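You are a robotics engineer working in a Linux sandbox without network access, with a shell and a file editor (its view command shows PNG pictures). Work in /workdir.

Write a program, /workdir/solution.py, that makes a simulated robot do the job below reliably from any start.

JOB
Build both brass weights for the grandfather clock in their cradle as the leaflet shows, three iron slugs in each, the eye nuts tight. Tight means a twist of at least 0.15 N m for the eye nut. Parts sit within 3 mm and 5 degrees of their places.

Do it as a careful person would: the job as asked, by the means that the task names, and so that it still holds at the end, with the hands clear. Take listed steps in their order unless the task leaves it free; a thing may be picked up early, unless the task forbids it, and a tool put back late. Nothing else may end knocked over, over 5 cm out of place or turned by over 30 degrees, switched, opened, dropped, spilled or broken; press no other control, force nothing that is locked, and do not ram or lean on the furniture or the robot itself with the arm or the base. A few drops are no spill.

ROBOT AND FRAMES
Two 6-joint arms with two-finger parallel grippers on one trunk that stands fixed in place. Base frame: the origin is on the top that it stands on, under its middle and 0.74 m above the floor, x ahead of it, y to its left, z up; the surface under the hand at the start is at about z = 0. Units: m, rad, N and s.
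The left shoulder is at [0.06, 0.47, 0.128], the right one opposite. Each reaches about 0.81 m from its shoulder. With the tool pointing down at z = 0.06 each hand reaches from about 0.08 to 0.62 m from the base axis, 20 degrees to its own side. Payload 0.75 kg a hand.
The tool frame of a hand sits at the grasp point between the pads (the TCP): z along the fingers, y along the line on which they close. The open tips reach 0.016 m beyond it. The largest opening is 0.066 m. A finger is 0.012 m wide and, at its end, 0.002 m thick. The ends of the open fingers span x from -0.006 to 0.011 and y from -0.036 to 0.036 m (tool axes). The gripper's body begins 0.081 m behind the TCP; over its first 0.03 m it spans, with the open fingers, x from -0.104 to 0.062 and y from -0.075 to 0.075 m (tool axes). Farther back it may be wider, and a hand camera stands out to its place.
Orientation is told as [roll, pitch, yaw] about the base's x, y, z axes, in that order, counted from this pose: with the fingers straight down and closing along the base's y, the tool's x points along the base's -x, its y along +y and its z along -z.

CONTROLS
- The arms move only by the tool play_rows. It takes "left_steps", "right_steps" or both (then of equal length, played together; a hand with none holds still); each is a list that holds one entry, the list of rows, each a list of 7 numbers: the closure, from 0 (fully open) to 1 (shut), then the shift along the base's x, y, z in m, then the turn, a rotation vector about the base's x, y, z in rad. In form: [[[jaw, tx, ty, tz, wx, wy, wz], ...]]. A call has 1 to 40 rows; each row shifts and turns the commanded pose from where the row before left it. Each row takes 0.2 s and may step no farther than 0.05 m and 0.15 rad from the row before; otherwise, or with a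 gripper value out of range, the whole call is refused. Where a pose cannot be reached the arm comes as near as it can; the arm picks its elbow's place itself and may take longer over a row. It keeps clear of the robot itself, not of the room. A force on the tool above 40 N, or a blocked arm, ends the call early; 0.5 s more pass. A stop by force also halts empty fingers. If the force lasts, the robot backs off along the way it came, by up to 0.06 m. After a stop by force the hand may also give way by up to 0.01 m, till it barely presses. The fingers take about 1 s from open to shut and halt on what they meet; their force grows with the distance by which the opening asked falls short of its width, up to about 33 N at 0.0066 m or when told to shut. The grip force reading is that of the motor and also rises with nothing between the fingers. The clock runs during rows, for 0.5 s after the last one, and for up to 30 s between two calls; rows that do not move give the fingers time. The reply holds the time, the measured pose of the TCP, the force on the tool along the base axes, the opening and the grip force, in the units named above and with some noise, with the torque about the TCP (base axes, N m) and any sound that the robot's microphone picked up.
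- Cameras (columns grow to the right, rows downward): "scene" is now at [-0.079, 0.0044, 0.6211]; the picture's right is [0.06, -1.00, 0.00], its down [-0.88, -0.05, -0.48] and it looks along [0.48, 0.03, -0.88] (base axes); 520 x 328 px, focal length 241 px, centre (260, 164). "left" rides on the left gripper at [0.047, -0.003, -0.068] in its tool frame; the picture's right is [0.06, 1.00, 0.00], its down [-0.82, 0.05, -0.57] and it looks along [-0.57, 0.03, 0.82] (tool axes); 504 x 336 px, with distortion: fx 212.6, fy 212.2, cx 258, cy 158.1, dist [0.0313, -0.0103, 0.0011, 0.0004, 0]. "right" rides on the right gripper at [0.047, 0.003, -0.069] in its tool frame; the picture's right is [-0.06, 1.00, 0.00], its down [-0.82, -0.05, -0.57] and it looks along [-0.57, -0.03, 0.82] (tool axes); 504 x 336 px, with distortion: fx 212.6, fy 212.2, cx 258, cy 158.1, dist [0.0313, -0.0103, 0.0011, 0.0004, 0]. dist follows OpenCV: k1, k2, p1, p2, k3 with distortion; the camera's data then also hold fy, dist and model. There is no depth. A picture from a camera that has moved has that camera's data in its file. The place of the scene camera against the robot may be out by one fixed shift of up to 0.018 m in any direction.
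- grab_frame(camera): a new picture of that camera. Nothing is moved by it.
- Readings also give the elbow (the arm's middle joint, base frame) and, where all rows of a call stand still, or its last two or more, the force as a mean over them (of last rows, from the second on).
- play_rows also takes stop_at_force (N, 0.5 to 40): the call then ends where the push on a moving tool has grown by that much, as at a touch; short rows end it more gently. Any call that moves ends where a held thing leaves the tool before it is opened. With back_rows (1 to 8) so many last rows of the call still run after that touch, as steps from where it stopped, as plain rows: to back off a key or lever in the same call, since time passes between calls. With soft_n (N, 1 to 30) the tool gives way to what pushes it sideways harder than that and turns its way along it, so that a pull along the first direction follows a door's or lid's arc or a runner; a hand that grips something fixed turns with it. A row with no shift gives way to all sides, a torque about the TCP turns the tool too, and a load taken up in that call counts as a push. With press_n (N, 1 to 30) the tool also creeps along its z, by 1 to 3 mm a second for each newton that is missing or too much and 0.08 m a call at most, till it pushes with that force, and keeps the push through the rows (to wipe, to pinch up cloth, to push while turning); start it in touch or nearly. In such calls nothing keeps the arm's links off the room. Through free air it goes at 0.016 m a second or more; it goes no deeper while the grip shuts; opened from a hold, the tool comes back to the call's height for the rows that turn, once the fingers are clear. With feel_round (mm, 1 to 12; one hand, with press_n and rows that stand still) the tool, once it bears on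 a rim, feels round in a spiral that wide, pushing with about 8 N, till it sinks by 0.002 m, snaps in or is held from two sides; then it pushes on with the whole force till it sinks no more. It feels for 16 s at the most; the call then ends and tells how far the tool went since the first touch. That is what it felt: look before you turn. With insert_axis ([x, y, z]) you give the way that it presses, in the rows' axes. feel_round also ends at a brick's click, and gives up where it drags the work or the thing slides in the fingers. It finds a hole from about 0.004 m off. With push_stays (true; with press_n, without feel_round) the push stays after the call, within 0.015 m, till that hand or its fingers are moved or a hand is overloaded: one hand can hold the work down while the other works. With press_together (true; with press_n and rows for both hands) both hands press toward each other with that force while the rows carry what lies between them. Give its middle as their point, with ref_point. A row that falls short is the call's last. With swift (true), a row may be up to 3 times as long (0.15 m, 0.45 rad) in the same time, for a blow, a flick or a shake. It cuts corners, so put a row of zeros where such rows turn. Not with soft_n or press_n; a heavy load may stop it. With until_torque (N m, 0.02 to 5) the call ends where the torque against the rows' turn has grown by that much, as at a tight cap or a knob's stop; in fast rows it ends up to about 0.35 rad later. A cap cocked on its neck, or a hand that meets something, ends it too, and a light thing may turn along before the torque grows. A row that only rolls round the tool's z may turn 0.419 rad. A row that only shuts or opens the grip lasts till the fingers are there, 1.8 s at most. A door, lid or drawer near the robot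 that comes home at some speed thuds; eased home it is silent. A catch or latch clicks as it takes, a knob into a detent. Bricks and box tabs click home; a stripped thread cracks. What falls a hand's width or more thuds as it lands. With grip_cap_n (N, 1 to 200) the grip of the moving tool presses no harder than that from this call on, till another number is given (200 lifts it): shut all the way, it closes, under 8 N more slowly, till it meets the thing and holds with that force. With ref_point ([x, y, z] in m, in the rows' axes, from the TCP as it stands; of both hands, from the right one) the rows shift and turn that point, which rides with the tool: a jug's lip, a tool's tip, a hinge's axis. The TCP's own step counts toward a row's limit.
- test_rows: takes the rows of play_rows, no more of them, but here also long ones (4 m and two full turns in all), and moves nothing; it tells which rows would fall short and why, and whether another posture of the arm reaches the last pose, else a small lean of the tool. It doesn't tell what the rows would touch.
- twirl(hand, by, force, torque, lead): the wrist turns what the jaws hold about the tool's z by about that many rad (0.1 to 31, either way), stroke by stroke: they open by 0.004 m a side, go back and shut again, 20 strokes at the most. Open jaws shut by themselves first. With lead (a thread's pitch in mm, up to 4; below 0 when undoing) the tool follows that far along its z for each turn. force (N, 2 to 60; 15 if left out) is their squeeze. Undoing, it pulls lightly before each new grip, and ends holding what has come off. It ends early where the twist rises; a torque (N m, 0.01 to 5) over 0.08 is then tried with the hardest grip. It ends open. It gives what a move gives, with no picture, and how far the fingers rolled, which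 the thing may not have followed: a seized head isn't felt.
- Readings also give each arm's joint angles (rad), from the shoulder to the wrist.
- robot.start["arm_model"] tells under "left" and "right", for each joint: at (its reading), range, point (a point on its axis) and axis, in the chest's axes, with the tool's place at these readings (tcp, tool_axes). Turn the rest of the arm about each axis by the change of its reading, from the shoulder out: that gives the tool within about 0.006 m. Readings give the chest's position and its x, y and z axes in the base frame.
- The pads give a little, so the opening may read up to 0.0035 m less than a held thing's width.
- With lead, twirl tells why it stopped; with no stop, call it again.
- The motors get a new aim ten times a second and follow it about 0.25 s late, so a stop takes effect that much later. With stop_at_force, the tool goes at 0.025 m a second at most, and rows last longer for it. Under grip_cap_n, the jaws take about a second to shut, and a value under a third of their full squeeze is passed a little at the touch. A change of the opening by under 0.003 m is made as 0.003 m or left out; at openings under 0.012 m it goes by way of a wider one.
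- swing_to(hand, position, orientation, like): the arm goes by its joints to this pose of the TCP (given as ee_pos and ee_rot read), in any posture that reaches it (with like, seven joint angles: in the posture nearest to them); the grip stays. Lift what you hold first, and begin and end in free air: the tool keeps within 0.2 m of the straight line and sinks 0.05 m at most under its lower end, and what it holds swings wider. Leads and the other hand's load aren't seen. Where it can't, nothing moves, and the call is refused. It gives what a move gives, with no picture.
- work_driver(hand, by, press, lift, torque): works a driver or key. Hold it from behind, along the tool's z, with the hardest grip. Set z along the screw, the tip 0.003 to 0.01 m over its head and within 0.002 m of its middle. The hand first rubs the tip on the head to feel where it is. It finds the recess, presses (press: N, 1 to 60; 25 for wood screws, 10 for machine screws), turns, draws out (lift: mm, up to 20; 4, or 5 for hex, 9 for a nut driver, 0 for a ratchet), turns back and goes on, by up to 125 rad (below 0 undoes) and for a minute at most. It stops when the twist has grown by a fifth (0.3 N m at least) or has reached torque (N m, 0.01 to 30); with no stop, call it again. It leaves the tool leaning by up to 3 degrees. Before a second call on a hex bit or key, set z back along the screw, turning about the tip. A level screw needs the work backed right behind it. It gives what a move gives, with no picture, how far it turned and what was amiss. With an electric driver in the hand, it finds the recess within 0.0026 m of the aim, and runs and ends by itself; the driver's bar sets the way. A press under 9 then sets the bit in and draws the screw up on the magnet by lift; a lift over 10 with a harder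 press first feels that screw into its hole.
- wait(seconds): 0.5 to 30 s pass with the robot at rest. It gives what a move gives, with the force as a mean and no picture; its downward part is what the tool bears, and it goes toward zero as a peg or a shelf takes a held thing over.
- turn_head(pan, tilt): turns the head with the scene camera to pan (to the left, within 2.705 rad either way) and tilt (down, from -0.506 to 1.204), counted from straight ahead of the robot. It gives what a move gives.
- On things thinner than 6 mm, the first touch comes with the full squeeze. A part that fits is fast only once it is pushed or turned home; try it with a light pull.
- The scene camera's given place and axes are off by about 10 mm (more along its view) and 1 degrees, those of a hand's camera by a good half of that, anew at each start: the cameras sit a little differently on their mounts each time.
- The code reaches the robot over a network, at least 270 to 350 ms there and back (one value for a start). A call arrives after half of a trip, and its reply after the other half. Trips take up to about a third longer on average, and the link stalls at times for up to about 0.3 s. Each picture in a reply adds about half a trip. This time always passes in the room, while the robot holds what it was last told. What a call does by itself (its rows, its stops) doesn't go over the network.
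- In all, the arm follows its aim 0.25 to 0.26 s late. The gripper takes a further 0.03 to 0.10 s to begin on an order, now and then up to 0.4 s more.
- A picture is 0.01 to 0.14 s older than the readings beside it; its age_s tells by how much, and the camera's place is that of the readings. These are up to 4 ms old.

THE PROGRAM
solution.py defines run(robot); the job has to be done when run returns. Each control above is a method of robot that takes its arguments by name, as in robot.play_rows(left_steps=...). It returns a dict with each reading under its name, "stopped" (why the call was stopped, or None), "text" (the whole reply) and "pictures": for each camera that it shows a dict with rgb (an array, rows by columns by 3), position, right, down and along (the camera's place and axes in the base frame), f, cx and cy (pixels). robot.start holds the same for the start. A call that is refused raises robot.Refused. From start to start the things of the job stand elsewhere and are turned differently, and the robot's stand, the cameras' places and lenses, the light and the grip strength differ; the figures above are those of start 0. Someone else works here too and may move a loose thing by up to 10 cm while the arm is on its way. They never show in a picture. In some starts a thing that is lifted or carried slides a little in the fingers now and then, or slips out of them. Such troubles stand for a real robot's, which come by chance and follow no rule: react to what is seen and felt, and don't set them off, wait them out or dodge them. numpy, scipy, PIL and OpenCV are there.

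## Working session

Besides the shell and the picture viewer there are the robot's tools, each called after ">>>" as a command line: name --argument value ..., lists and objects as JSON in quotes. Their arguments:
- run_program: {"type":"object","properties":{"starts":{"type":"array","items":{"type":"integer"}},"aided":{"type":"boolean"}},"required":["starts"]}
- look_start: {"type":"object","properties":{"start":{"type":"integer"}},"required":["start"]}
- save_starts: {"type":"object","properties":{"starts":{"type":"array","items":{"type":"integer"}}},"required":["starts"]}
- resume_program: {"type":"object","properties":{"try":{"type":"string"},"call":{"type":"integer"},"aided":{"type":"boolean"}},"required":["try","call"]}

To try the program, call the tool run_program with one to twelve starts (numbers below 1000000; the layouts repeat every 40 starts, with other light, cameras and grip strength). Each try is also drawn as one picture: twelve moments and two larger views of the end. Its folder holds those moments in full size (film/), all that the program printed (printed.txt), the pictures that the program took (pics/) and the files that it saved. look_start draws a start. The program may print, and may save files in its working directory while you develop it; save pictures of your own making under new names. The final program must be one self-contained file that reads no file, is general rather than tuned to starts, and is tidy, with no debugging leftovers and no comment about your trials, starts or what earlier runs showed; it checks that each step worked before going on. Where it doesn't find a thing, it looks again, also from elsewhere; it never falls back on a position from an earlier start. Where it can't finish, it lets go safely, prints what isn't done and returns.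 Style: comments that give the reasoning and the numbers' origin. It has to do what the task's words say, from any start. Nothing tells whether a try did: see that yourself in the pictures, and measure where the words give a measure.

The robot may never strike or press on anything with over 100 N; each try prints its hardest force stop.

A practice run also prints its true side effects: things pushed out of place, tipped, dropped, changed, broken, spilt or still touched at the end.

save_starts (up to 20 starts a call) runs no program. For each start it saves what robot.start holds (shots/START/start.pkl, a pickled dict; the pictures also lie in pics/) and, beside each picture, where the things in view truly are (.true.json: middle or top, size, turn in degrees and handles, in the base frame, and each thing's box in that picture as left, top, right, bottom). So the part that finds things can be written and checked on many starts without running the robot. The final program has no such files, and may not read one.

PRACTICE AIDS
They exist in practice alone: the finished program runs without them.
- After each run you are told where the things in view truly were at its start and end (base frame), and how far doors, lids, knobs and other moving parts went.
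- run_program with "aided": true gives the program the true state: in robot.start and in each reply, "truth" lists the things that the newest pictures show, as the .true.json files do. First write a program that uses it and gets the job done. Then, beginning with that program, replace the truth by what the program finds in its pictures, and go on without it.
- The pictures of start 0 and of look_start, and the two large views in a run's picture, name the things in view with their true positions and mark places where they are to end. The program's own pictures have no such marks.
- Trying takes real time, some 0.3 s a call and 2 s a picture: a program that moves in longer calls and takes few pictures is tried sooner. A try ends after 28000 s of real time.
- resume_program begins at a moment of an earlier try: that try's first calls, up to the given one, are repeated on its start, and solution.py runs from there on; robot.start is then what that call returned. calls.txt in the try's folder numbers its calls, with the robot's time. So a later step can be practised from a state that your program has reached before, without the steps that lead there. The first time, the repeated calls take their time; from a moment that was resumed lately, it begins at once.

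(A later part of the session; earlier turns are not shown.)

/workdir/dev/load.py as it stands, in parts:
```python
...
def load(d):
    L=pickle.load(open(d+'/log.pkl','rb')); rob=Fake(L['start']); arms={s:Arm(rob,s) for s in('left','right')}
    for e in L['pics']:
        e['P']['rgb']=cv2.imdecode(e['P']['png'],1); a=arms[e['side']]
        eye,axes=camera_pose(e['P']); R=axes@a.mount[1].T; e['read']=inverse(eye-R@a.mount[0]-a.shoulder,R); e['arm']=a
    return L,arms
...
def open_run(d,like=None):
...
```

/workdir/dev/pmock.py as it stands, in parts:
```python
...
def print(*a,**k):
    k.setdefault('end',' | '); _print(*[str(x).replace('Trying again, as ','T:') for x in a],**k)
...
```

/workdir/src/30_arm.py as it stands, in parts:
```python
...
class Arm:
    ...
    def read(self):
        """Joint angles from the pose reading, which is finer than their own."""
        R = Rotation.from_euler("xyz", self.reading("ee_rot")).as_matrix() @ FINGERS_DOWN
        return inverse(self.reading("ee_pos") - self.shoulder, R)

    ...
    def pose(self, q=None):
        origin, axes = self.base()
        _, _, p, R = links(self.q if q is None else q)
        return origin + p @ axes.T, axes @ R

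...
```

>>> run_program --starts '[88,93,116,89,45,67,72,79]' --aided true

```text
start 88: the program ran to its end; ended at 1668 s after 561 calls; force stops 0; side effects: none; picture: runs/033_start88/film.png
truly, at the start (base frame, m): weight spindle middle [0.694, 0.171, 0.087], turned 23.0 degrees; iron slug middle [0.175, 0.327, 0.021], turned -16.0 degrees; iron slug middle [0.6, 0.389, 0.021], turned 79.0 degrees; iron slug middle [0.257, -0.143, 0.021], turned -43.0 degrees; brass shell middle [0.434, -0.168, 0.069], turned -117.0 degrees; brass top middle [0.267, -0.236, 0.008], turned -19.0 degrees; weight spindle middle [0.492, 0.421, 0.087], turned -61.0 degrees; iron slug middle [0.071, 0.113, 0.021], turned -10.0 degrees; iron slug middle [0.458, -0.042, 0.021], turned 9.0 degrees; iron slug middle [0.272, 0.028, 0.021], turned -51.0 degrees; brass shell middle [0.262, -0.346, 0.069], turned 59.0 degrees; brass top middle [0.384, -0.477, 0.008], turned -129.0 degrees; eye nut middle [0.523, -0.138, 0.006], turned 67.0 degrees; eye nut middle [0.168, -0.019, 0.006], turned -64.0 degrees; parts board middle [0.49, 0.26, 0.009], turned -90.0 degrees; leaflet middle [0.677, -0.099, 0.133], turned -90.0 degrees
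truly, at the end (base frame, m): weight spindle middle [0.694, 0.171, 0.087], turned 23.0 degrees; iron slug middle [0.175, 0.327, 0.021], turned -16.0 degrees; iron slug middle [0.6, 0.389, 0.021], turned 79.0 degrees; iron slug middle [0.257, -0.143, 0.021], turned -43.0 degrees; brass shell middle [0.434, -0.168, 0.069], turned -117.0 degrees; brass top middle [0.267, -0.236, 0.008], turned -19.0 degrees; weight spindle middle [0.367, 0.04, 0.111], turned 88.0 degrees; iron slug middle [0.071, 0.113, 0.021], turned -10.0 degrees; iron slug middle [0.182, 0.115, 0.021], turned 91.0 degrees; iron slug middle [0.272, 0.028, 0.021], turned -51.0 degrees; brass shell middle [0.262, -0.346, 0.069], turned 59.0 degrees; brass top middle [0.384, -0.477, 0.008], turned -129.0 degrees; eye nut middle [0.523, -0.138, 0.006], turned 67.0 degrees; eye nut middle [0.168, -0.019, 0.006], turned -64.0 degrees; parts board middle [0.49, 0.26, 0.009], turned -90.0 degrees
Trying again, as the spindle is not between the fingers.
Trying again, as nowhere to be seen: spindle.
Trying again, as nowhere to be seen: spindle.
Trying again, as nowhere to be seen: spindle.
Trying again, as nowhere to be seen: spindle.
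Trying again, as nowhere to be seen: spindle.
Trying again, as nowhere to be seen: spindle.
Giving up, as nowhere to be seen: spindle.
Weight 1: not done: spindle, slug, slug, slug, shell, top, nut.
Weight 2: not done: spindle, slug, slug, slug, shell, top, nut.
clock 1667.5 calls 561 cpu 108

start 93: the program ran to its end; ended at 2023 s after 1049 calls; force stops 0; side effects: none; picture: runs/033_start93/film.png
truly, at the start (base frame, m): weight spindle middle [0.312, 0.073, 0.087], turned 103.0 degrees; iron slug middle [0.099, 0.331, 0.021], turned 42.0 degrees; iron slug middle [0.211, 0.081, 0.021], turned 30.0 degrees; iron slug middle [0.177, -0.043, 0.021], turned -173.0 degrees; brass shell middle [0.381, -0.021, 0.069], turned 143.0 degrees; brass top middle [0.209, -0.32, 0.008], turned -150.0 degrees; weight spindle middle [0.137, 0.172, 0.087], turned 176.0 degrees; iron slug middle [0.274, 0.221, 0.021], turned -110.0 degrees; iron slug middle [0.494, 0.211, 0.021], turned 132.0 degrees; iron slug middle [0.394, 0.345, 0.021], turned 83.0 degrees; brass shell middle [0.358, -0.367, 0.069], turned 27.0 degrees; brass top middle [0.237, -0.448, 0.008], turned 126.0 degrees; eye nut middle [0.373, -0.284, 0.006], turned 158.0 degrees; eye nut middle [0.115, -0.349, 0.006], turned 19.0 degrees; leaflet middle [0.561, -0.107, 0.133], turned -90.0 degrees; parts board middle [0.39, 0.16, 0.009], turned -90.0 degrees
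truly, at the end (base frame, m): weight spindle middle [0.28, -0.18, 0.097], turned -4.0 degrees; brass shell middle [0.28, -0.06, 0.098], turned 179.0 degrees; brass top middle [0.28, -0.06, 0.168], turned 86.0 degrees; weight spindle middle [0.28, -0.06, 0.097], turned -94.0 degrees; brass shell middle [0.28, -0.18, 0.098], turned 58.0 degrees; brass top middle [0.28, -0.18, 0.168], turned 160.0 degrees; eye nut middle [0.28, -0.06, 0.197], turned 26.0 degrees; eye nut middle [0.28, -0.18, 0.197], turned 4.0 degrees
Nut 1 took 0.48 N m.
Nut 2 took 0.37 N m.
Weight 1: done.
Weight 2: done.
clock 2022.7 calls 1049 cpu 70

start 116: the program ran to its end; ended at 1997 s after 996 calls; force stops 0; side effects: none; picture: runs/033_start116/film.png
truly, at the start (base frame, m): weight spindle middle [0.373, 0.32, 0.087], turned -56.0 degrees; iron slug middle [0.257, 0.297, 0.021], turned 23.0 degrees; iron slug middle [0.162, 0.125, 0.021], turned -59.0 degrees; iron slug middle [0.188, 0.032, 0.021], turned 27.0 degrees; brass shell middle [0.556, -0.403, 0.069], turned -99.0 degrees; brass top middle [0.402, -0.388, 0.008], turned -129.0 degrees; weight spindle middle [0.495, -0.142, 0.087], turned 136.0 degrees; iron slug middle [0.355, 0.082, 0.021], turned -18.0 degrees; iron slug middle [0.385, 0.212, 0.021], turned 118.0 degrees; iron slug middle [0.293, 0.001, 0.021], turned 4.0 degrees; brass shell middle [0.178, -0.122, 0.069], turned -163.0 degrees; brass top middle [0.234, -0.51, 0.008], turned 109.0 degrees; eye nut middle [0.44, -0.236, 0.006], turned 9.0 degrees; eye nut middle [0.52, -0.304, 0.006], turned -163.0 degrees; parts board middle [0.49, 0.16, 0.009], turned -90.0 degrees; leaflet middle [0.662, -0.074, 0.133], turned -89.0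 degrees
truly, at the end (base frame, m): weight spindle middle [0.38, -0.06, 0.097], turned 176.0 degrees; brass shell middle [0.38, -0.18, 0.098], turned -71.0 degrees; brass top middle [0.38, -0.18, 0.168], turned -114.0 degrees; weight spindle middle [0.38, -0.18, 0.097], turned 86.0 degrees; brass shell middle [0.38, -0.06, 0.098], turned -102.0 degrees; brass top middle [0.38, -0.06, 0.168], turned 60.0 degrees; eye nut middle [0.38, -0.18, 0.197], turned 153.0 degrees; eye nut middle [0.38, -0.06, 0.197], turned 24.0 degrees
Trying again, as the right arm was stopped: stopped in row 5 (right hand): the held thing left the tool; the commanded pose is now the measured one.
Trying again, as the right arm was stopped: stopped in row 1 (right hand): the held thing left the tool; the commanded pose is now the measured one.
Nut 1 took 0.40 N m.
Nut 2 took 0.35 N m.
Weight 1: done.
Weight 2: done.
clock 1996.5 calls 996 cpu 72

start 89: the program ran to its end; ended at 1909 s after 587 calls; force stops 0; side effects: none; picture: runs/033_start89/film.png
truly, at the start (base frame, m): weight spindle middle [0.41, 0.334, 0.076], turned 97.0 degrees; iron slug middle [0.104, 0.253, 0.021], turned 92.0 degrees; iron slug middle [0.179, 0.271, 0.021], turned 100.0 degrees; iron slug middle [0.264, 0.128, 0.021], turned 111.0 degrees; brass shell middle [0.437, -0.189, 0.069], turned 83.0 degrees; brass top middle [0.378, -0.505, 0.008], turned 43.0 degrees; weight spindle middle [0.168, -0.021, 0.087], turned 175.0 degrees; iron slug middle [0.253, 0.374, 0.021], turned 156.0 degrees; iron slug middle [0.071, 0.108, 0.021], turned -20.0 degrees; iron slug middle [0.443, -0.028, 0.021], turned 41.0 degrees; brass shell middle [0.328, -0.251, 0.069], turned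 85.0 degrees; brass top middle [0.25, -0.162, 0.008], turned 2.0 degrees; eye nut middle [0.233, -0.251, 0.006], turned -56.0 degrees; eye nut middle [0.14, -0.223, 0.006], turned 169.0 degrees; parts board middle [0.437, 0.18, 0.009], turned -60.0 degrees; leaflet middle [0.616, -0.142, 0.133], turned -92.0 degrees
truly, at the end (base frame, m): weight spindle middle [0.41, 0.334, 0.076], turned 97.0 degrees; iron slug middle [0.104, 0.253, 0.021], turned 92.0 degrees; iron slug middle [0.179, 0.271, 0.021], turned 100.0 degrees; iron slug middle [0.264, 0.128, 0.021], turned 111.0 degrees; brass shell middle [0.437, -0.189, 0.069], turned 83.0 degrees; brass top middle [0.378, -0.505, 0.008], turned 43.0 degrees; weight spindle middle [0.168, -0.021, 0.087], turned 175.0 degrees; iron slug middle [0.253, 0.374, 0.021], turned 156.0 degrees; iron slug middle [0.071, 0.108, 0.021], turned -20.0 degrees; iron slug middle [0.443, -0.028, 0.021], turned 41.0 degrees; brass shell middle [0.328, -0.251, 0.069], turned 85.0 degrees; brass top middle [0.25, -0.162, 0.008], turned 2.0 degrees; eye nut middle [0.233, -0.251, 0.006], turned -56.0 degrees; eye nut middle [0.14, -0.223, 0.006], turned 169.0 degrees
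Trying again, as nowhere to be seen: spindle.
Trying again, as nowhere to be seen: spindle.
Trying again, as nowhere to be seen: spindle.
Trying again, as nowhere to be seen: spindle.
Trying again, as nowhere to be seen: spindle.
Trying again, as nowhere to be seen: spindle.
Trying again, as nowhere to be seen: spindle.
Giving up, as nowhere to be seen: spindle.
Weight 1: not done: spindle, slug, slug, slug, shell, top, nut.
Weight 2: not done: spindle, slug, slug, slug, shell, top, nut.
clock 1908.8 calls 587 cpu 195

start 45: the program ran to its end; ended at 1900 s after 1016 calls; force stops 0; side effects: none; picture: runs/033_start45/film.png
truly, at the start (base frame, m): weight spindle middle [0.513, -0.042, 0.087], turned 84.0 degrees; iron slug middle [0.172, 0.319, 0.021], turned -48.0 degrees; iron slug middle [0.319, 0.16, 0.021], turned -147.0 degrees; iron slug middle [0.192, -0.02, 0.021], turned 172.0 degrees; brass shell middle [0.287, -0.166, 0.069], turned 22.0 degrees; brass top middle [0.507, -0.165, 0.008], turned 10.0 degrees; weight spindle middle [0.292, -0.02, 0.087], turned 72.0 degrees; iron slug middle [0.138, 0.158, 0.021], turned -118.0 degrees; iron slug middle [0.356, 0.317, 0.021], turned -29.0 degrees; iron slug middle [0.62, 0.228, 0.021], turned 45.0 degrees; brass shell middle [0.508, -0.424, 0.069], turned -71.0 degrees; brass top middle [0.351, -0.593, 0.008], turned -23.0 degrees; eye nut middle [0.338, -0.451, 0.006], turned 142.0 degrees; eye nut middle [0.538, -0.319, 0.006], turned -157.0 degrees; parts board middle [0.49, 0.16, 0.009], turned -90.0 degrees; leaflet middle [0.679, -0.12, 0.133], turned -90.0 degrees
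truly, at the end (base frame, m): weight spindle middle [0.38, -0.06, 0.097], turned 176.0 degrees; brass shell middle [0.38, -0.06, 0.098], turned 99.0 degrees; brass top middle [0.38, -0.18, 0.168], turned -135.0 degrees; weight spindle middle [0.38, -0.18, 0.097], turned 176.0 degrees; brass shell middle [0.381, -0.18, 0.098], turned -42.0 degrees; brass top middle [0.38, -0.06, 0.168], turned 142.0 degrees; eye nut middle [0.38, -0.18, 0.197], turned 166.0 degrees; eye nut middle [0.38, -0.06, 0.197], turned 25.0 degrees
Trying again, as the top stuck 9 mm above its place.
Nut 1 took 0.35 N m.
Nut 2 took 0.40 N m.
Weight 1: done.
Weight 2: done.
clock 1899.3 calls 1016 cpu 69

start 67: the program ran to its end; ended at 1160 s after 504 calls; force stops 0; side effects: none; picture: runs/033_start67/film.png
truly, at the start (base frame, m): weight spindle middle [0.085, 0.296, 0.087], turned 59.0 degrees; iron slug middle [0.32, 0.188, 0.021], turned 62.0 degrees; iron slug middle [0.283, 0.388, 0.021], turned 153.0 degrees; iron slug middle [0.283, 0.032, 0.021], turned -68.0 degrees; brass shell middle [0.459, -0.004, 0.069], turned -51.0 degrees; brass top middle [0.17, -0.345, 0.008], turned -75.0 degrees; weight spindle middle [0.588, 0.29, 0.087], turned 179.0 degrees; iron slug middle [0.212, 0.229, 0.021], turned -138.0 degrees; iron slug middle [0.385, 0.292, 0.021], turned -107.0 degrees; iron slug middle [0.303, -0.08, 0.021], turned -18.0 degrees; brass shell middle [0.636, -0.406, 0.069], turned 40.0 degrees; brass top middle [0.466, -0.164, 0.008], turned 134.0 degrees; eye nut middle [0.462, -0.33, 0.006], turned -80.0 degrees; eye nut middle [0.301, -0.414, 0.006], turned -19.0 degrees; parts board middle [0.49, 0.26, 0.009], turned -90.0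 degrees; leaflet middle [0.641, -0.025, 0.133], turned -90.0 degrees
truly, at the end (base frame, m): weight spindle middle [0.38, 0.04, 0.097], turned -179.0 degrees; iron slug middle [0.38, 0.039, 0.054], turned 126.0 degrees; iron slug middle [0.38, -0.08, 0.054], turned -131.0 degrees; iron slug middle [0.283, 0.032, 0.021], turned -68.0 degrees; brass shell middle [0.181, -0.013, 0.069], turned 75.0 degrees; brass top middle [0.17, -0.345, 0.008], turned -75.0 degrees; weight spindle middle [0.38, -0.08, 0.097], turned -180.0 degrees; iron slug middle [0.38, 0.039, 0.096], turned -10.0 degrees; iron slug middle [0.381, 0.04, 0.138], turned 110.0 degrees; iron slug middle [0.381, -0.079, 0.096], turned 26.0 degrees; brass shell middle [0.636, -0.406, 0.069], turned 40.0 degrees; brass top middle [0.466, -0.164, 0.008], turned 134.0 degrees; eye nut middle [0.462, -0.33, 0.006], turned -80.0 degrees; eye nut middle [0.301, -0.414, 0.006], turned -19.0 degrees; parts board middle [0.49, 0.26, 0.009], turned -90.0 degrees
Trying again, as a slug is not where it was.
Trying again, as a slug is not where it was.
Trying again, as a slug is not where it was.
Trying again, as a slug is not where it was.
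Trying again, as a slug is not where it was.
Trying again, as a slug is not where it was.
Trying again, as a slug is not where it was.
Trying again, as a slug is not where it was.
Giving up, as a slug is not where it was.
Weight 1: not done: slug, shell, top, nut.
Weight 2: not done: shell, top, nut.
clock 1159.4 calls 504 cpu 61

start 72: the program ran to its end; ended at 2037 s after 1024 calls; force stops 0; side effects: none; picture: runs/033_start72/film.png
truly, at the start (base frame, m): weight spindle middle [0.173, 0.159, 0.087], turned 45.0 degrees; iron slug middle [0.142, 0.278, 0.021], turned 177.0 degrees; iron slug middle [0.309, 0.048, 0.021], turned -151.0 degrees; iron slug middle [0.219, 0.052, 0.021], turned -39.0 degrees; brass shell middle [0.48, -0.093, 0.069], turned -12.0 degrees; brass top middle [0.184, -0.276, 0.008], turned 49.0 degrees; weight spindle middle [0.473, 0.043, 0.087], turned 21.0 degrees; iron slug middle [0.187, 0.365, 0.021], turned -90.0 degrees; iron slug middle [0.462, 0.486, 0.021], turned -60.0 degrees; iron slug middle [0.307, 0.189, 0.021], turned 52.0 degrees; brass shell middle [0.325, -0.288, 0.069], turned 31.0 degrees; brass top middle [0.456, -0.178, 0.008], turned -76.0 degrees; eye nut middle [0.679, -0.317, 0.006], turned 98.0 degrees; eye nut middle [0.324, -0.123, 0.006], turned -164.0 degrees; parts board middle [0.49, 0.26, 0.009], turned -90.0 degrees; leaflet middle [0.639, 0.007, 0.133], turned -90.0 degrees
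truly, at the end (base frame, m): brass shell middle [0.38, 0.04, 0.098], turned -67.0 degrees; brass top middle [0.38, -0.08, 0.168], turned 170.0 degrees; weight spindle middle [0.38, -0.08, 0.097], turned 86.0 degrees; brass shell middle [0.38, -0.08, 0.098], turned 148.0 degrees; brass top middle [0.38, 0.04, 0.168], turned -111.0 degrees; eye nut middle [0.38, 0.04, 0.197], turned 60.0 degrees; eye nut middle [0.38, -0.08, 0.197], turned -180.0 degrees; parts board middle [0.49, 0.26, 0.009], turned -90.0 degrees
Trying again, as the spindle stuck 14 mm above its place.
Trying again, as the fingers met something on their way to a slug.
Nut 1 took 0.36 N m.
Nut 2 took 0.40 N m.
Weight 1: done.
Weight 2: done.
clock 2037.0 calls 1024 cpu 76

start 79: the program ran to its end; ended at 1782 s after 924 calls; force stops 0; side effects: none; picture: runs/033_start79/film.png
truly, at the start (base frame, m): weight spindle middle [0.231, 0.22, 0.087], turned 35.0 degrees; iron slug middle [0.071, 0.117, 0.021], turned -43.0 degrees; iron slug middle [0.373, 0.142, 0.021], turned -60.0 degrees; iron slug middle [0.226, 0.413, 0.021], turned -30.0 degrees; brass shell middle [0.178, -0.367, 0.069], turned -55.0 degrees; brass top middle [0.438, -0.354, 0.008], turned -81.0 degrees; weight spindle middle [0.518, 0.382, 0.087], turned -132.0 degrees; iron slug middle [0.598, 0.229, 0.021], turned 63.0 degrees; iron slug middle [0.258, -0.105, 0.021], turned 120.0 degrees; iron slug middle [0.244, 0.093, 0.021], turned -50.0 degrees; brass shell middle [0.46, -0.156, 0.069], turned 124.0 degrees; brass top middle [0.448, -0.453, 0.008], turned 20.0 degrees; eye nut middle [0.434, -0.248, 0.006], turned 165.0 degrees; eye nut middle [0.159, -0.156, 0.006], turned -29.0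 degrees; parts board middle [0.49, 0.21, 0.009], turned -90.0 degrees
truly, at the end (base frame, m): weight spindle middle [0.38, -0.01, 0.097], turned 180.0 degrees; brass shell middle [0.38, -0.13, 0.098], turned -179.0 degrees; brass top middle [0.38, -0.13, 0.168], turned -55.0 degrees; weight spindle middle [0.38, -0.13, 0.097], turned 176.0 degrees; brass shell middle [0.379, -0.01, 0.098], turned 60.0 degrees; brass top middle [0.38, -0.01, 0.169], turned -53.0 degrees; eye nut middle [0.38, -0.13, 0.197], turned 169.0 degrees; eye nut middle [0.38, -0.01, 0.2], turned -80.0 degrees
Trying again, as a slug is not where it was.
Nut 1 took 0.42 N m.
Nut 2 took 0.30 N m.
Weight 1: done.
Weight 2: done.
clock 1782.1 calls 924 cpu 66
```

```bash
cd /workdir; cat dev/tail.sh; echo; cut -c1-260 runs/033_start88/diag.txt | head -40; echo ------; cut -c1-260 runs/033_start89/diag.txt | head -6; echo -----; grep -n "TROUBLE" runs/033_start67/diag.txt | head -3
```

```text
#!/bin/bash
# tail.sh run from to
awk -v a=$2 -v b=${3:-99999} '$1>=a && $1<=b' runs/$1/diag.txt | grep -v "in hand moved\|RECOVER" | sed 's/calls [0-9]* .* \([^ ]* [^ ]* [^ ]* [^ ]* [^ ]* [^ ]*\)$/... \1/; s/(the readings.*//; s/  */ /g' | cut -c1-${W:-170}

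54 115 SURVEY 14 missing [] cradle [378.5, -17.8, 0.0] cpu 17
54 115    errs [('shell', [-0.5, 2.4, 0.0]), ('shell', [0.5, 1.1, -0.0]), ('top', [1.1, 1.3, -0.5]), ('spindle', [-2.2, 5.1, 0.5]), ('top', [0.1, 0.9, -0.5]), ('spindle', [-4.3, 2.8, 0.5]), ('nut', [-3.7, 4.8, 0.3]), ('nut', [-0.6, 2.2, 0.3]), ('slug', [-1.5, 
54 115 CHECKPOINT [0, 0]
54 115 RELAY nut[500.5, -126.5, 10.9] 
54 115 DRAG nut[500.5, -126.5, 10.9] 
54 115 RELAY slug[456.5, -39.0, 0.0] 
54 115 PICK right slug[456.5, -39.0, 0.0] 
56 138    locate slug [457.7, -39.0, 0.0] sup 60 0.91 pics [24] err [-0.3, 3.0, 0.0] tilt 0.0/0 yaw -2.8/9.0
58 141    locate slug [457.8, -39.2, 0.0] sup 67 0.88 pics [25] err [-0.2, 2.8, 0.0] tilt 0.0/0 yaw -2.8/9.0
63 148    lower right give 2.57 left -2.8 err [0.1, -2.4, -2.8] calls 4 17.2:1.3,1.6/2 4.6:0.2,-0.3/2 1.1:0.8,-1.1/1 -2.8:0.1,-2.4/-1
65 152 SET_ASIDE right
73 166    lower right give 2.87 left 1.3 err [0.2, 2.0, 1.3] calls 7 24.6:-0.7,0.3/-0 5.7:-0.6,-0.1/1 2.2:-0.7,-0.6/-0 1.6:-0.1,0.5/1 1.4:-0.0,0.9/3 1.3:0.2,1.9/5
73 166    release slug finger tilt 32 open 0.0476 q [ 1.36  0.64  1.41  0.03  0.52 -0.05]
76 171 CHECKPOINT [0, 0]
76 171 RELAY nut[500.5, -126.5, 10.9] 
76 171 DRAG nut[500.5, -126.5, 10.9] 
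76 171 PICK left spindle[487.7, 423.8, 0.0] 
79 180    locate spindle [488.8, 423.8, 0.0] sup 144 0.89 pics [26] err [-3.2, 2.8, 0.5] tilt 0.0/0 yaw -1.3/-61.0
90 199    lower left give 1.62 left 0.1 err [0.0, 0.4, 0.1] calls 7 83.4:0.3,-0.5/-0 63.3:0.2,-0.3/-1 42.5:-0.1,0.1/-1 23.1:-0.5,0.6/-1 5.2:-0.3,0.4/-1 2.7:0.2,0.6/-1 0.1:0.0,0.4/-1
92 203 PUT_ON left 1
92 203 FIND_BOSS left 1
102 230    measure spindle [376.8, 42.1, 170.5] share 0.92 pics [28, 29, 30, 31, 32] err [-1.5, 2.7, -0.0] tilt 2.2/2 yaw -80.1/-137.0
102 230    in hand moved [3.3, 0.6, -1.6] [ 0.3 -2.  -0.7] refs []
102 230    boss err [-1.5, 2.7, -0.0] tilt 2.2/2 yaw -47.1/-137.0
105 251 TROUBLE the spindle is not between the fingers
105 251 RECOVER
106 252 SEARCH
187 512 TROUBLE nowhere to be seen: spindle
187 512 RECOVER
187 512 SEARCH
262 751 TROUBLE nowhere to be seen: spindle
262 751 RECOVER
262 751 SEARCH
335 975 TROUBLE nowhere to be seen: spindle
335 975 RECOVER
335 975 SEARCH
411 1213 TROUBLE nowhere to be seen: spindle
411 1213 RECOVER
411 1213 SEARCH
485 1431 TROUBLE nowhere to be seen: spindle
------
54 118 SURVEY 14 missing ['spindle'] cradle [338.0, -67.3, 0.0] cpu 24
54 118    errs [('shell', [8.8, 3.2, -0.0]), ('top', [8.6, 1.5, -0.5]), ('top', [10.4, 2.4, -0.5]), ('shell', [8.7, 1.8, -0.0]), ('spindle', [7.8, 2.8, 0.5]), ('top', [172.1, 457.6, -0.5]), ('nut', [10.3, 2.4, 0.3]), ('nut', [8.8, -0.3, 0.3]), ('slug', [8.4, 2
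54 118 SEARCH
136 422 TROUBLE nowhere to be seen: spindle
136 422 RECOVER
136 422 SEARCH
-----
56:270 624 TROUBLE a slug is not where it was
106:444 937 TROUBLE a slug is not where it was
112:454 975 TROUBLE a slug is not where it was
```

```bash
cd /workdir && cut -c1-200 runs/033_start67/diag.txt | tail -32 | head -24; echo ------; cut -c1-330 runs/033_start79/diag.txt | tail -75 | grep -v "roll -3"
```

```text
454 975 RECOVER
454 975 SEARCH
461 999 CHECKPOINT [3, 4]
461 999 PICK right slug[282.5, 35.6, 0.0] 
464 1012    locate slug [281.7, 34.8, 0.0] sup 14 0.28 pics [108] err [-1.3, 2.8, 0.0] tilt 0.0/0 yaw 43.5/-68.0
464 1012 TROUBLE a slug is not where it was
464 1012 RECOVER
464 1012 SEARCH
471 1038 CHECKPOINT [3, 4]
471 1038 PICK left slug[282.8, 35.0, -0.0] 
474 1049    locate slug [279.5, 33.8, -0.0] sup 11 0.24 pics [112] err [-3.5, 1.8, 0.0] tilt 0.0/0 yaw 20.8/-68.0
474 1049 TROUBLE a slug is not where it was
474 1049 RECOVER
474 1049 SEARCH
480 1062 CHECKPOINT [3, 4]
480 1062 PICK right slug[282.7, 36.0, 0.0] 
483 1076    locate slug [282.3, 34.7, 0.0] sup 19 0.36 pics [116] err [-0.7, 2.7, 0.0] tilt 0.0/0 yaw 17.7/-68.0
483 1076 TROUBLE a slug is not where it was
483 1076 RECOVER
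483 1076 SEARCH
490 1100 CHECKPOINT [3, 4]
490 1100 PICK right slug[282.4, 35.7, 0.0] 
493 1111    locate slug [282.2, 34.6, 0.0] sup 13 0.26 pics [120] err [-0.8, 2.6, 0.0] tilt 0.0/0 yaw 20.0/-68.0
493 1111 TROUBLE a slug is not where it was
------
668 1316    measure nut [391.5, -135.9, 244.3] share 0.88 pics [118, 119, 120] err [6.7, -0.9, -0.3] tilt 2.9/2 yaw 137.0/-133.0
668 1316    in hand moved [-1.1, -0.0, -5.1] [ 5.9  2.3 -4. ] refs [[-0.4, -0.5, 0.1], [-0.2, 1.4, -1.0]]
680 1335    lower right give 1.94 left 0.7 err [-0.3, 0.7, 0.7] calls 10 10.9:-1.6,-0.2/3 5.7:-1.1,-0.0/1 3.2:-0.8,0.3/1 0.8:-0.7,0.2/1 0.8:-0.7,0.3/2 0.6:-0.6,0.5/3 0.6:-0.6,0.5/4 0.6:-0.6,0.5/5 0.7:-0.4,0.6/7
680 1335    release nut finger tilt 71 open 0.0198 q [0.39 0.48 1.47 1.2  1.63 1.17]
685 1340    in_place nut [386.7, -132.2, 182.1] sup 63 0.84 pics [121, 122] err [6.5, -2.1, -0.4] tilt 0.7/0 yaw 133.4/-138.0
685 1340 CHECKPOINT [7, 6]
685 1340 TIGHTEN 0
694 1362    lower right give 1.71 left -0.1 err [-0.1, -0.2, -0.1] calls 4 13.4:-0.2,-0.4/1 5.4:-0.2,-0.2/2 2.2:-0.0,0.2/1 -0.1:-0.1,-0.2/1
698 1369    roll 1.85 q6 1.90 twist 0.09 open 0.0037 [-2.3, 1.7, 0.1]
708 1386    roll 3.14 q6 1.90 twist 0.11 open 0.0042 [-4.5, 4.3, -0.7]
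718 1403    roll 3.14 q6 1.89 twist 0.08 open 0.0037 [-2.5, 2.9, 3.2]
725 1416    roll 3.14 q6 1.89 twist 0.15 open 0.0042 [-1.7, 0.1, 2.2]
734 1431    roll 3.14 q6 1.89 twist 0.11 open 0.0042 [-2.3, 3.1, -3.4]
744 1449    roll 3.14 q6 1.89 twist 0.09 open 0.0042 [-2.4, 2.2, -0.9]
750 1460    roll 3.14 q6 1.89 twist 0.12 open 0.0042 [-1.7, 1.0, -1.1]
757 1473    roll 3.14 q6 1.89 twist 0.12 open 0.0040 [-2.5, 0.2, 0.5]
763 1484    roll 3.14 q6 1.87 twist 0.11 open 0.0040 [-2.1, 1.7, 1.0]
770 1498    roll 3.14 q6 1.89 twist 0.13 open 0.0040 [-3.0, 2.0, -0.3]
780 1515    roll 3.14 q6 1.89 twist 0.10 open 0.0042 [-4.9, 2.1, 1.0]
790 1532    roll 3.14 q6 1.89 twist 0.10 open 0.0035 [-0.8, 1.5, -0.7]
798 1546 STOP stopped in row 7 (right hand): the torque grew by the amount asked; the commanded pose is now the measured one
799 1547    roll 3.14 q6 1.02 twist 0.06 open 0.0040 [0.0, 0.0, 0.0]
800 1548    roll 0.12 q6 1.12 twist 0.50 open 0.0046 [-0.3, -0.2, -0.0]
802 1552 CHECKPOINT [7, 6]
802 1552 RELAY nut[176.2, -140.3, 10.9]
802 1552 PICK right nut[176.2, -140.3, 10.9] 
804 1557    locate nut [174.9, -141.0, 10.9] sup 26 0.75 pics [123] err [7.9, -3.3, 0.3] tilt 103.0/103 yaw 66.5/-29.0
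806 1564    locate nut [174.5, -138.3, 10.9] sup 5 0.09 pics [124] err [8.5, -1.0, 0.3] tilt 103.0/103 yaw 69.4/-29.0
812 1574    lower right give 1.10 left -0.9 err [1.6, -0.5, -0.9] calls 4 18.1:0.9,0.8/1 4.6:0.6,0.8/0 1.5:1.5,-0.8/-0 -0.9:1.6,-0.5/-1
814 1577 SET_ASIDE right
822 1593    lower right give 1.39 left 1.7 err [0.2, -0.2, 1.7] calls 7 22.2:0.6,1.9/1 5.4:0.0,0.2/1 2.8:-0.1,-0.0/1 1.8:0.1,-0.3/3 1.7:0.1,-0.3/5 1.7:0.2,-0.3/7
822 1593    release nut finger tilt 86 open 0.0194 q [ 1.22  0.52  1.56 -0.24  1.26  2.37]
826 1599 CHECKPOINT [7, 6]
826 1599 PICK right nut[252.8, -93.2, 10.9] 
828 1601    locate nut [254.8, -95.4, 10.9] sup 21 0.79 pics [125] err [7.8, -3.1, 0.3] tilt 103.0/103 yaw -66.3/-154.0
836 1613    lower right give 1.52 left 0.1 err [-1.2, 1.3, 0.1] calls 4 13.6:-0.1,1.7/-0 5.0:-1.3,0.7/-0 2.6:-1.0,1.2/-0 0.1:-1.2,1.3/-0
838 1616 PUT_ON right 1
845 1639    measure nut [382.9, -12.8, 238.7] share 0.92 pics [127, 128, 129] err [5.3, -2.2, 0.2] tilt 2.3/2 yaw -3.9/86.0
845 1639    in hand moved [-0.9, 0.6, -1.9] [-4.4  1.6  0.4] refs [[0.3, 0.1, -0.1], [-0.3, -0.2, 0.4]]
855 1656    lower right give 2.59 left 0.3 err [-0.1, 0.4, 0.3] calls 5 10.7:0.7,0.4/3 9.7:0.5,-0.9/4 5.9:0.5,-0.5/3 2.1:-0.3,-0.0/2 0.3:-0.1,0.4/2
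855 1656    release nut finger tilt 59 open 0.0198 q [ 1.25  0.42  1.42 -1.09  1.08 -1.5 ]
860 1660    in_place nut [385.6, -12.2, 181.6] sup 36 0.77 pics [130, 131] err [5.8, -2.2, -0.9] tilt 0.4/0 yaw -1.6/89.0
860 1660 CHECKPOINT [7, 7]
860 1660 TIGHTEN 1
871 1683    lower right give 2.52 left 0.4 err [0.3, 0.1, 0.4] calls 4 9.3:1.3,0.6/-5 4.6:1.6,1.0/-6 3.2:1.0,-0.0/-5 0.4:0.3,0.1/-5
877 1693    roll 2.46 q6 1.90 twist 0.07 open 0.0035 [0.6, -1.1, -2.7]
885 1706 STOP stopped in row 1 (right hand): the held thing left the tool; the commanded pose is now the measured one
889 1714    roll 3.14 q6 1.90 twist 0.10 open 0.0077 [-7.2, 3.1, -1.3]
896 1728    roll 3.14 q6 1.89 twist 0.20 open 0.0044 [-0.1, -1.3, 1.8]
906 1747    roll 3.14 q6 1.89 twist 0.27 open 0.0033 [0.8, -1.0, -1.6]
914 1763 STOP stopped in row 10 (right hand): the torque grew by the amount asked; the commanded pose is now the measured one
915 1764    roll 3.14 q6 1.83 twist 0.08 open 0.0031 [0.0, 0.0, 0.0]
916 1766    roll 0.12 q6 1.95 twist 0.20 open 0.0031 [-0.6, 0.6, -0.9]
917 1767    roll 0.12 q6 2.07 twist 0.22 open 0.0031 [-0.7, 0.2, -1.3]
918 1769    roll 0.12 q6 2.18 twist 0.21 open 0.0029 [-0.4, -0.4, -1.4]
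919 1770    roll 0.12 q6 2.31 twist 0.25 open 0.0024 [0.4, -1.3, -1.9]
920 1771    roll 0.12 q6 2.42 twist 0.37 open 0.0024 [1.8, -2.8, -1.5]
923 1776 RECOVER
923 1776 RECOVER
```

```bash
cd /workdir && awk '$1>=1660' runs/033_start79/diag.txt | head -0; cut -c1-200 runs/033_start79/diag.txt | awk '$1>=871' ; cat dev/ev_moves.py; python - <<'EOF'
exec(open('dev/load.py').read())
L=open_run('033_start79'); a=L['arms']['right']
for m in L['moves']:
    if 866<=m[0]<=897: print(m[0],(1000*a.pose(m[3])[0]).round(1),(1000*(a.pose(m[4])[0]-a.pose(m[3])[0])).round(1),'q6 %.2f'%m[4][5],'jaw %.2f open %.4f'%(m[6],m[7]),m[8][:3].round(0))
print(m[4])
EOF
```

```text
871 1683    lower right give 2.52 left 0.4 err [0.3, 0.1, 0.4] calls 4 9.3:1.3,0.6/-5 4.6:1.6,1.0/-6 3.2:1.0,-0.0/-5 0.4:0.3,0.1/-5
877 1693    roll 2.46 q6 1.90 twist 0.07 open 0.0035 [0.6, -1.1, -2.7]
879 1697    roll -3.14 q6 -1.24 twist 0.04 open 0.0455 [-5.5, 1.7, -0.6]
885 1706 STOP stopped in row 1 (right hand): the held thing left the tool; the commanded pose is now the measured one
889 1714    roll 3.14 q6 1.90 twist 0.10 open 0.0077 [-7.2, 3.1, -1.3]
891 1718    roll -3.14 q6 -1.24 twist 0.09 open 0.0458 [-3.0, 1.0, -11.7]
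896 1728    roll 3.14 q6 1.89 twist 0.20 open 0.0044 [-0.1, -1.3, 1.8]
898 1733    roll -3.14 q6 -1.24 twist 0.12 open 0.0462 [0.1, 0.0, 5.9]
906 1747    roll 3.14 q6 1.89 twist 0.27 open 0.0033 [0.8, -1.0, -1.6]
908 1751    roll -3.14 q6 -1.24 twist 0.08 open 0.0460 [0.6, 1.0, 2.1]
914 1763 STOP stopped in row 10 (right hand): the torque grew by the amount asked; the commanded pose is now the measured one
915 1764    roll 3.14 q6 1.83 twist 0.08 open 0.0031 [0.0, 0.0, 0.0]
916 1766    roll 0.12 q6 1.95 twist 0.20 open 0.0031 [-0.6, 0.6, -0.9]
917 1767    roll 0.12 q6 2.07 twist 0.22 open 0.0031 [-0.7, 0.2, -1.3]
918 1769    roll 0.12 q6 2.18 twist 0.21 open 0.0029 [-0.4, -0.4, -1.4]
919 1770    roll 0.12 q6 2.31 twist 0.25 open 0.0024 [0.4, -1.3, -1.9]
920 1771    roll 0.12 q6 2.42 twist 0.37 open 0.0024 [1.8, -2.8, -1.5]
923 1776 RECOVER
923 1776 RECOVER
exec(open('dev/load.py').read())
L=open_run(sys.argv[1]); lo,hi=int(sys.argv[2]),int(sys.argv[3]); prev={}
for n,side,cmd,goal,q,held,jaw,op,ft in L['moves']:
    a=L['arms'][side]; read=q-a.errors[:6]
    if lo<=n<=hi:
        print(n,side[0],held,'p',(a.pose(q)[0]*1000).round(1),'dq',((q-prev.get(side,q))*1000).round(1),'cmd-read',((cmd-read)*1000).round(1),'F',ft[:3].round(1))
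    prev[side]=q
866 [386.  -12.9 250.3] [-0.7 -1.7  3.3] q6 -0.56 jaw 0.00 open 0.0658 [ 2.  1. -0.]
867 [385.5 -13.4 253.6] [0.8 0.1 2.4] q6 -0.56 jaw 0.00 open 0.0658 [ -6. -10.  -5.]
868 [385.9 -13.1 236. ] [ 1.   0.8 -5.4] q6 -0.56 jaw 0.00 open 0.0658 [ 7. 10.  4.]
869 [386.2 -12.7 226.2] [ 1.1  0.7 -0.4] q6 -0.56 jaw 0.00 open 0.0658 [7. 9. 4.]
870 [386.3 -12.6 223.3] [ 0.3 -0.4  1.1] q6 -0.56 jaw 0.00 open 0.0658 [ 8. 10.  3.]
871 [386.  -12.9 221.9] [-0.1  0.1 -0.3] q6 -0.55 jaw 0.00 open 0.0658 [ 8. 10.  3.]
872 [385.7 -12.9 221.2] [-0.2 -1.2 -0. ] q6 -0.56 jaw 0.00 open 0.0658 [ 0.  0. -2.]
873 [385.6 -13.3 221.2] [-0.4 -0.4  3.4] q6 -0.56 jaw 0.00 open 0.0658 [-1. -2. -1.]
874 [385.5 -13.2 221.2] [0.8 0.4 1.1] q6 -0.56 jaw 0.00 open 0.0658 [-3. -4. -1.]
875 [385.5 -13.2 221.2] [-0.6  0.7  0.2] q6 -0.56 jaw 0.85 open 0.0103 [-4. -4. -1.]
876 [385.5 -13.2 221.2] [-1.3  1.4  0.6] q6 -0.56 jaw 1.00 open 0.0024 [-1. -2.  1.]
877 [385.5 -13.2 221.2] [ 0.6 -1.1 -2.7] q6 1.90 jaw 1.00 open 0.0035 [4. 4. 4.]
878 [385.5 -13.2 221.2] [4.  0.9 6.1] q6 1.91 jaw 0.30 open 0.0447 [3. 2. 4.]
879 [385.5 -13.2 221.2] [-5.5  1.7 -0.6] q6 -1.24 jaw 0.30 open 0.0455 [-3. -4. -2.]
880 [385.7 -12.9 221.2] [ 1.7 -0.6 -1.3] q6 -1.24 jaw 0.30 open 0.0455 [-6. -8. -4.]
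881 [386.2 -13.1 219.9] [ 0.9  0.3 -0.9] q6 -1.25 jaw 0.30 open 0.0455 [3. 7. 2.]
882 [386.1 -12.9 219. ] [ 2.2 -0.7 -1.2] q6 -1.24 jaw 0.30 open 0.0455 [4. 7. 3.]
883 [386.5 -13.1 217.8] [ 1.1 -0.3 -1.5] q6 -1.24 jaw 0.30 open 0.0455 [5. 6. 1.]
884 [386.2 -13.1 216.3] [ 0.7 -1.3  0.1] q6 -1.24 jaw 0.30 open 0.0455 [7. 9. 3.]
886 [388.8 -14.8 220.3] [0. 0. 0.] q6 -1.24 jaw 0.85 open 0.0099 [2. 2. 6.]
887 [388.8 -14.8 220.3] [ 0.2  0.1 -0.3] q6 -1.24 jaw 0.85 open 0.0101 [2. 2. 7.]
888 [388.8 -14.8 220.3] [ 0.1 -0.4 -0.2] q6 -1.24 jaw 1.00 open 0.0086 [ 0. -1.  7.]
889 [388.8 -14.8 220.3] [-7.2  3.1 -1.3] q6 1.90 jaw 1.00 open 0.0077 [-3. -1.  5.]
890 [388.8 -14.8 220.3] [-3.9  2.7 -7. ] q6 1.90 jaw 0.30 open 0.0458 [-2. -0.  1.]
891 [388.8 -14.8 220.3] [ -3.    1.  -11.7] q6 -1.24 jaw 0.30 open 0.0458 [-3. -3. -1.]
892 [385.7 -12.9 221.2] [1.  0.1 0.7] q6 -1.24 jaw 0.30 open 0.0458 [ 0.  1. -3.]
893 [386.  -12.9 221.2] [-0.4  0.5  1.2] q6 -1.24 jaw 0.30 open 0.0458 [ 0.  2. -3.]
894 [386.  -12.9 221.2] [-1.3  0.4  4.9] q6 -1.24 jaw 0.85 open 0.0095 [2. 3. 0.]
895 [386.  -12.9 221.2] [-1.5  0.5  4.8] q6 -1.24 jaw 1.00 open 0.0046 [5. 9. 4.]
896 [386.  -12.9 221.2] [-0.1 -1.3  1.8] q6 1.89 jaw 1.00 open 0.0044 [-1.  1. -1.]
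897 [386.  -12.9 221.2] [0.1 0.1 4.2] q6 1.89 jaw 0.30 open 0.0462 [ 2.  2. -2.]
[ 0.0101 -0.7017  1.9021 -0.0021  1.7964  0.0132]
```

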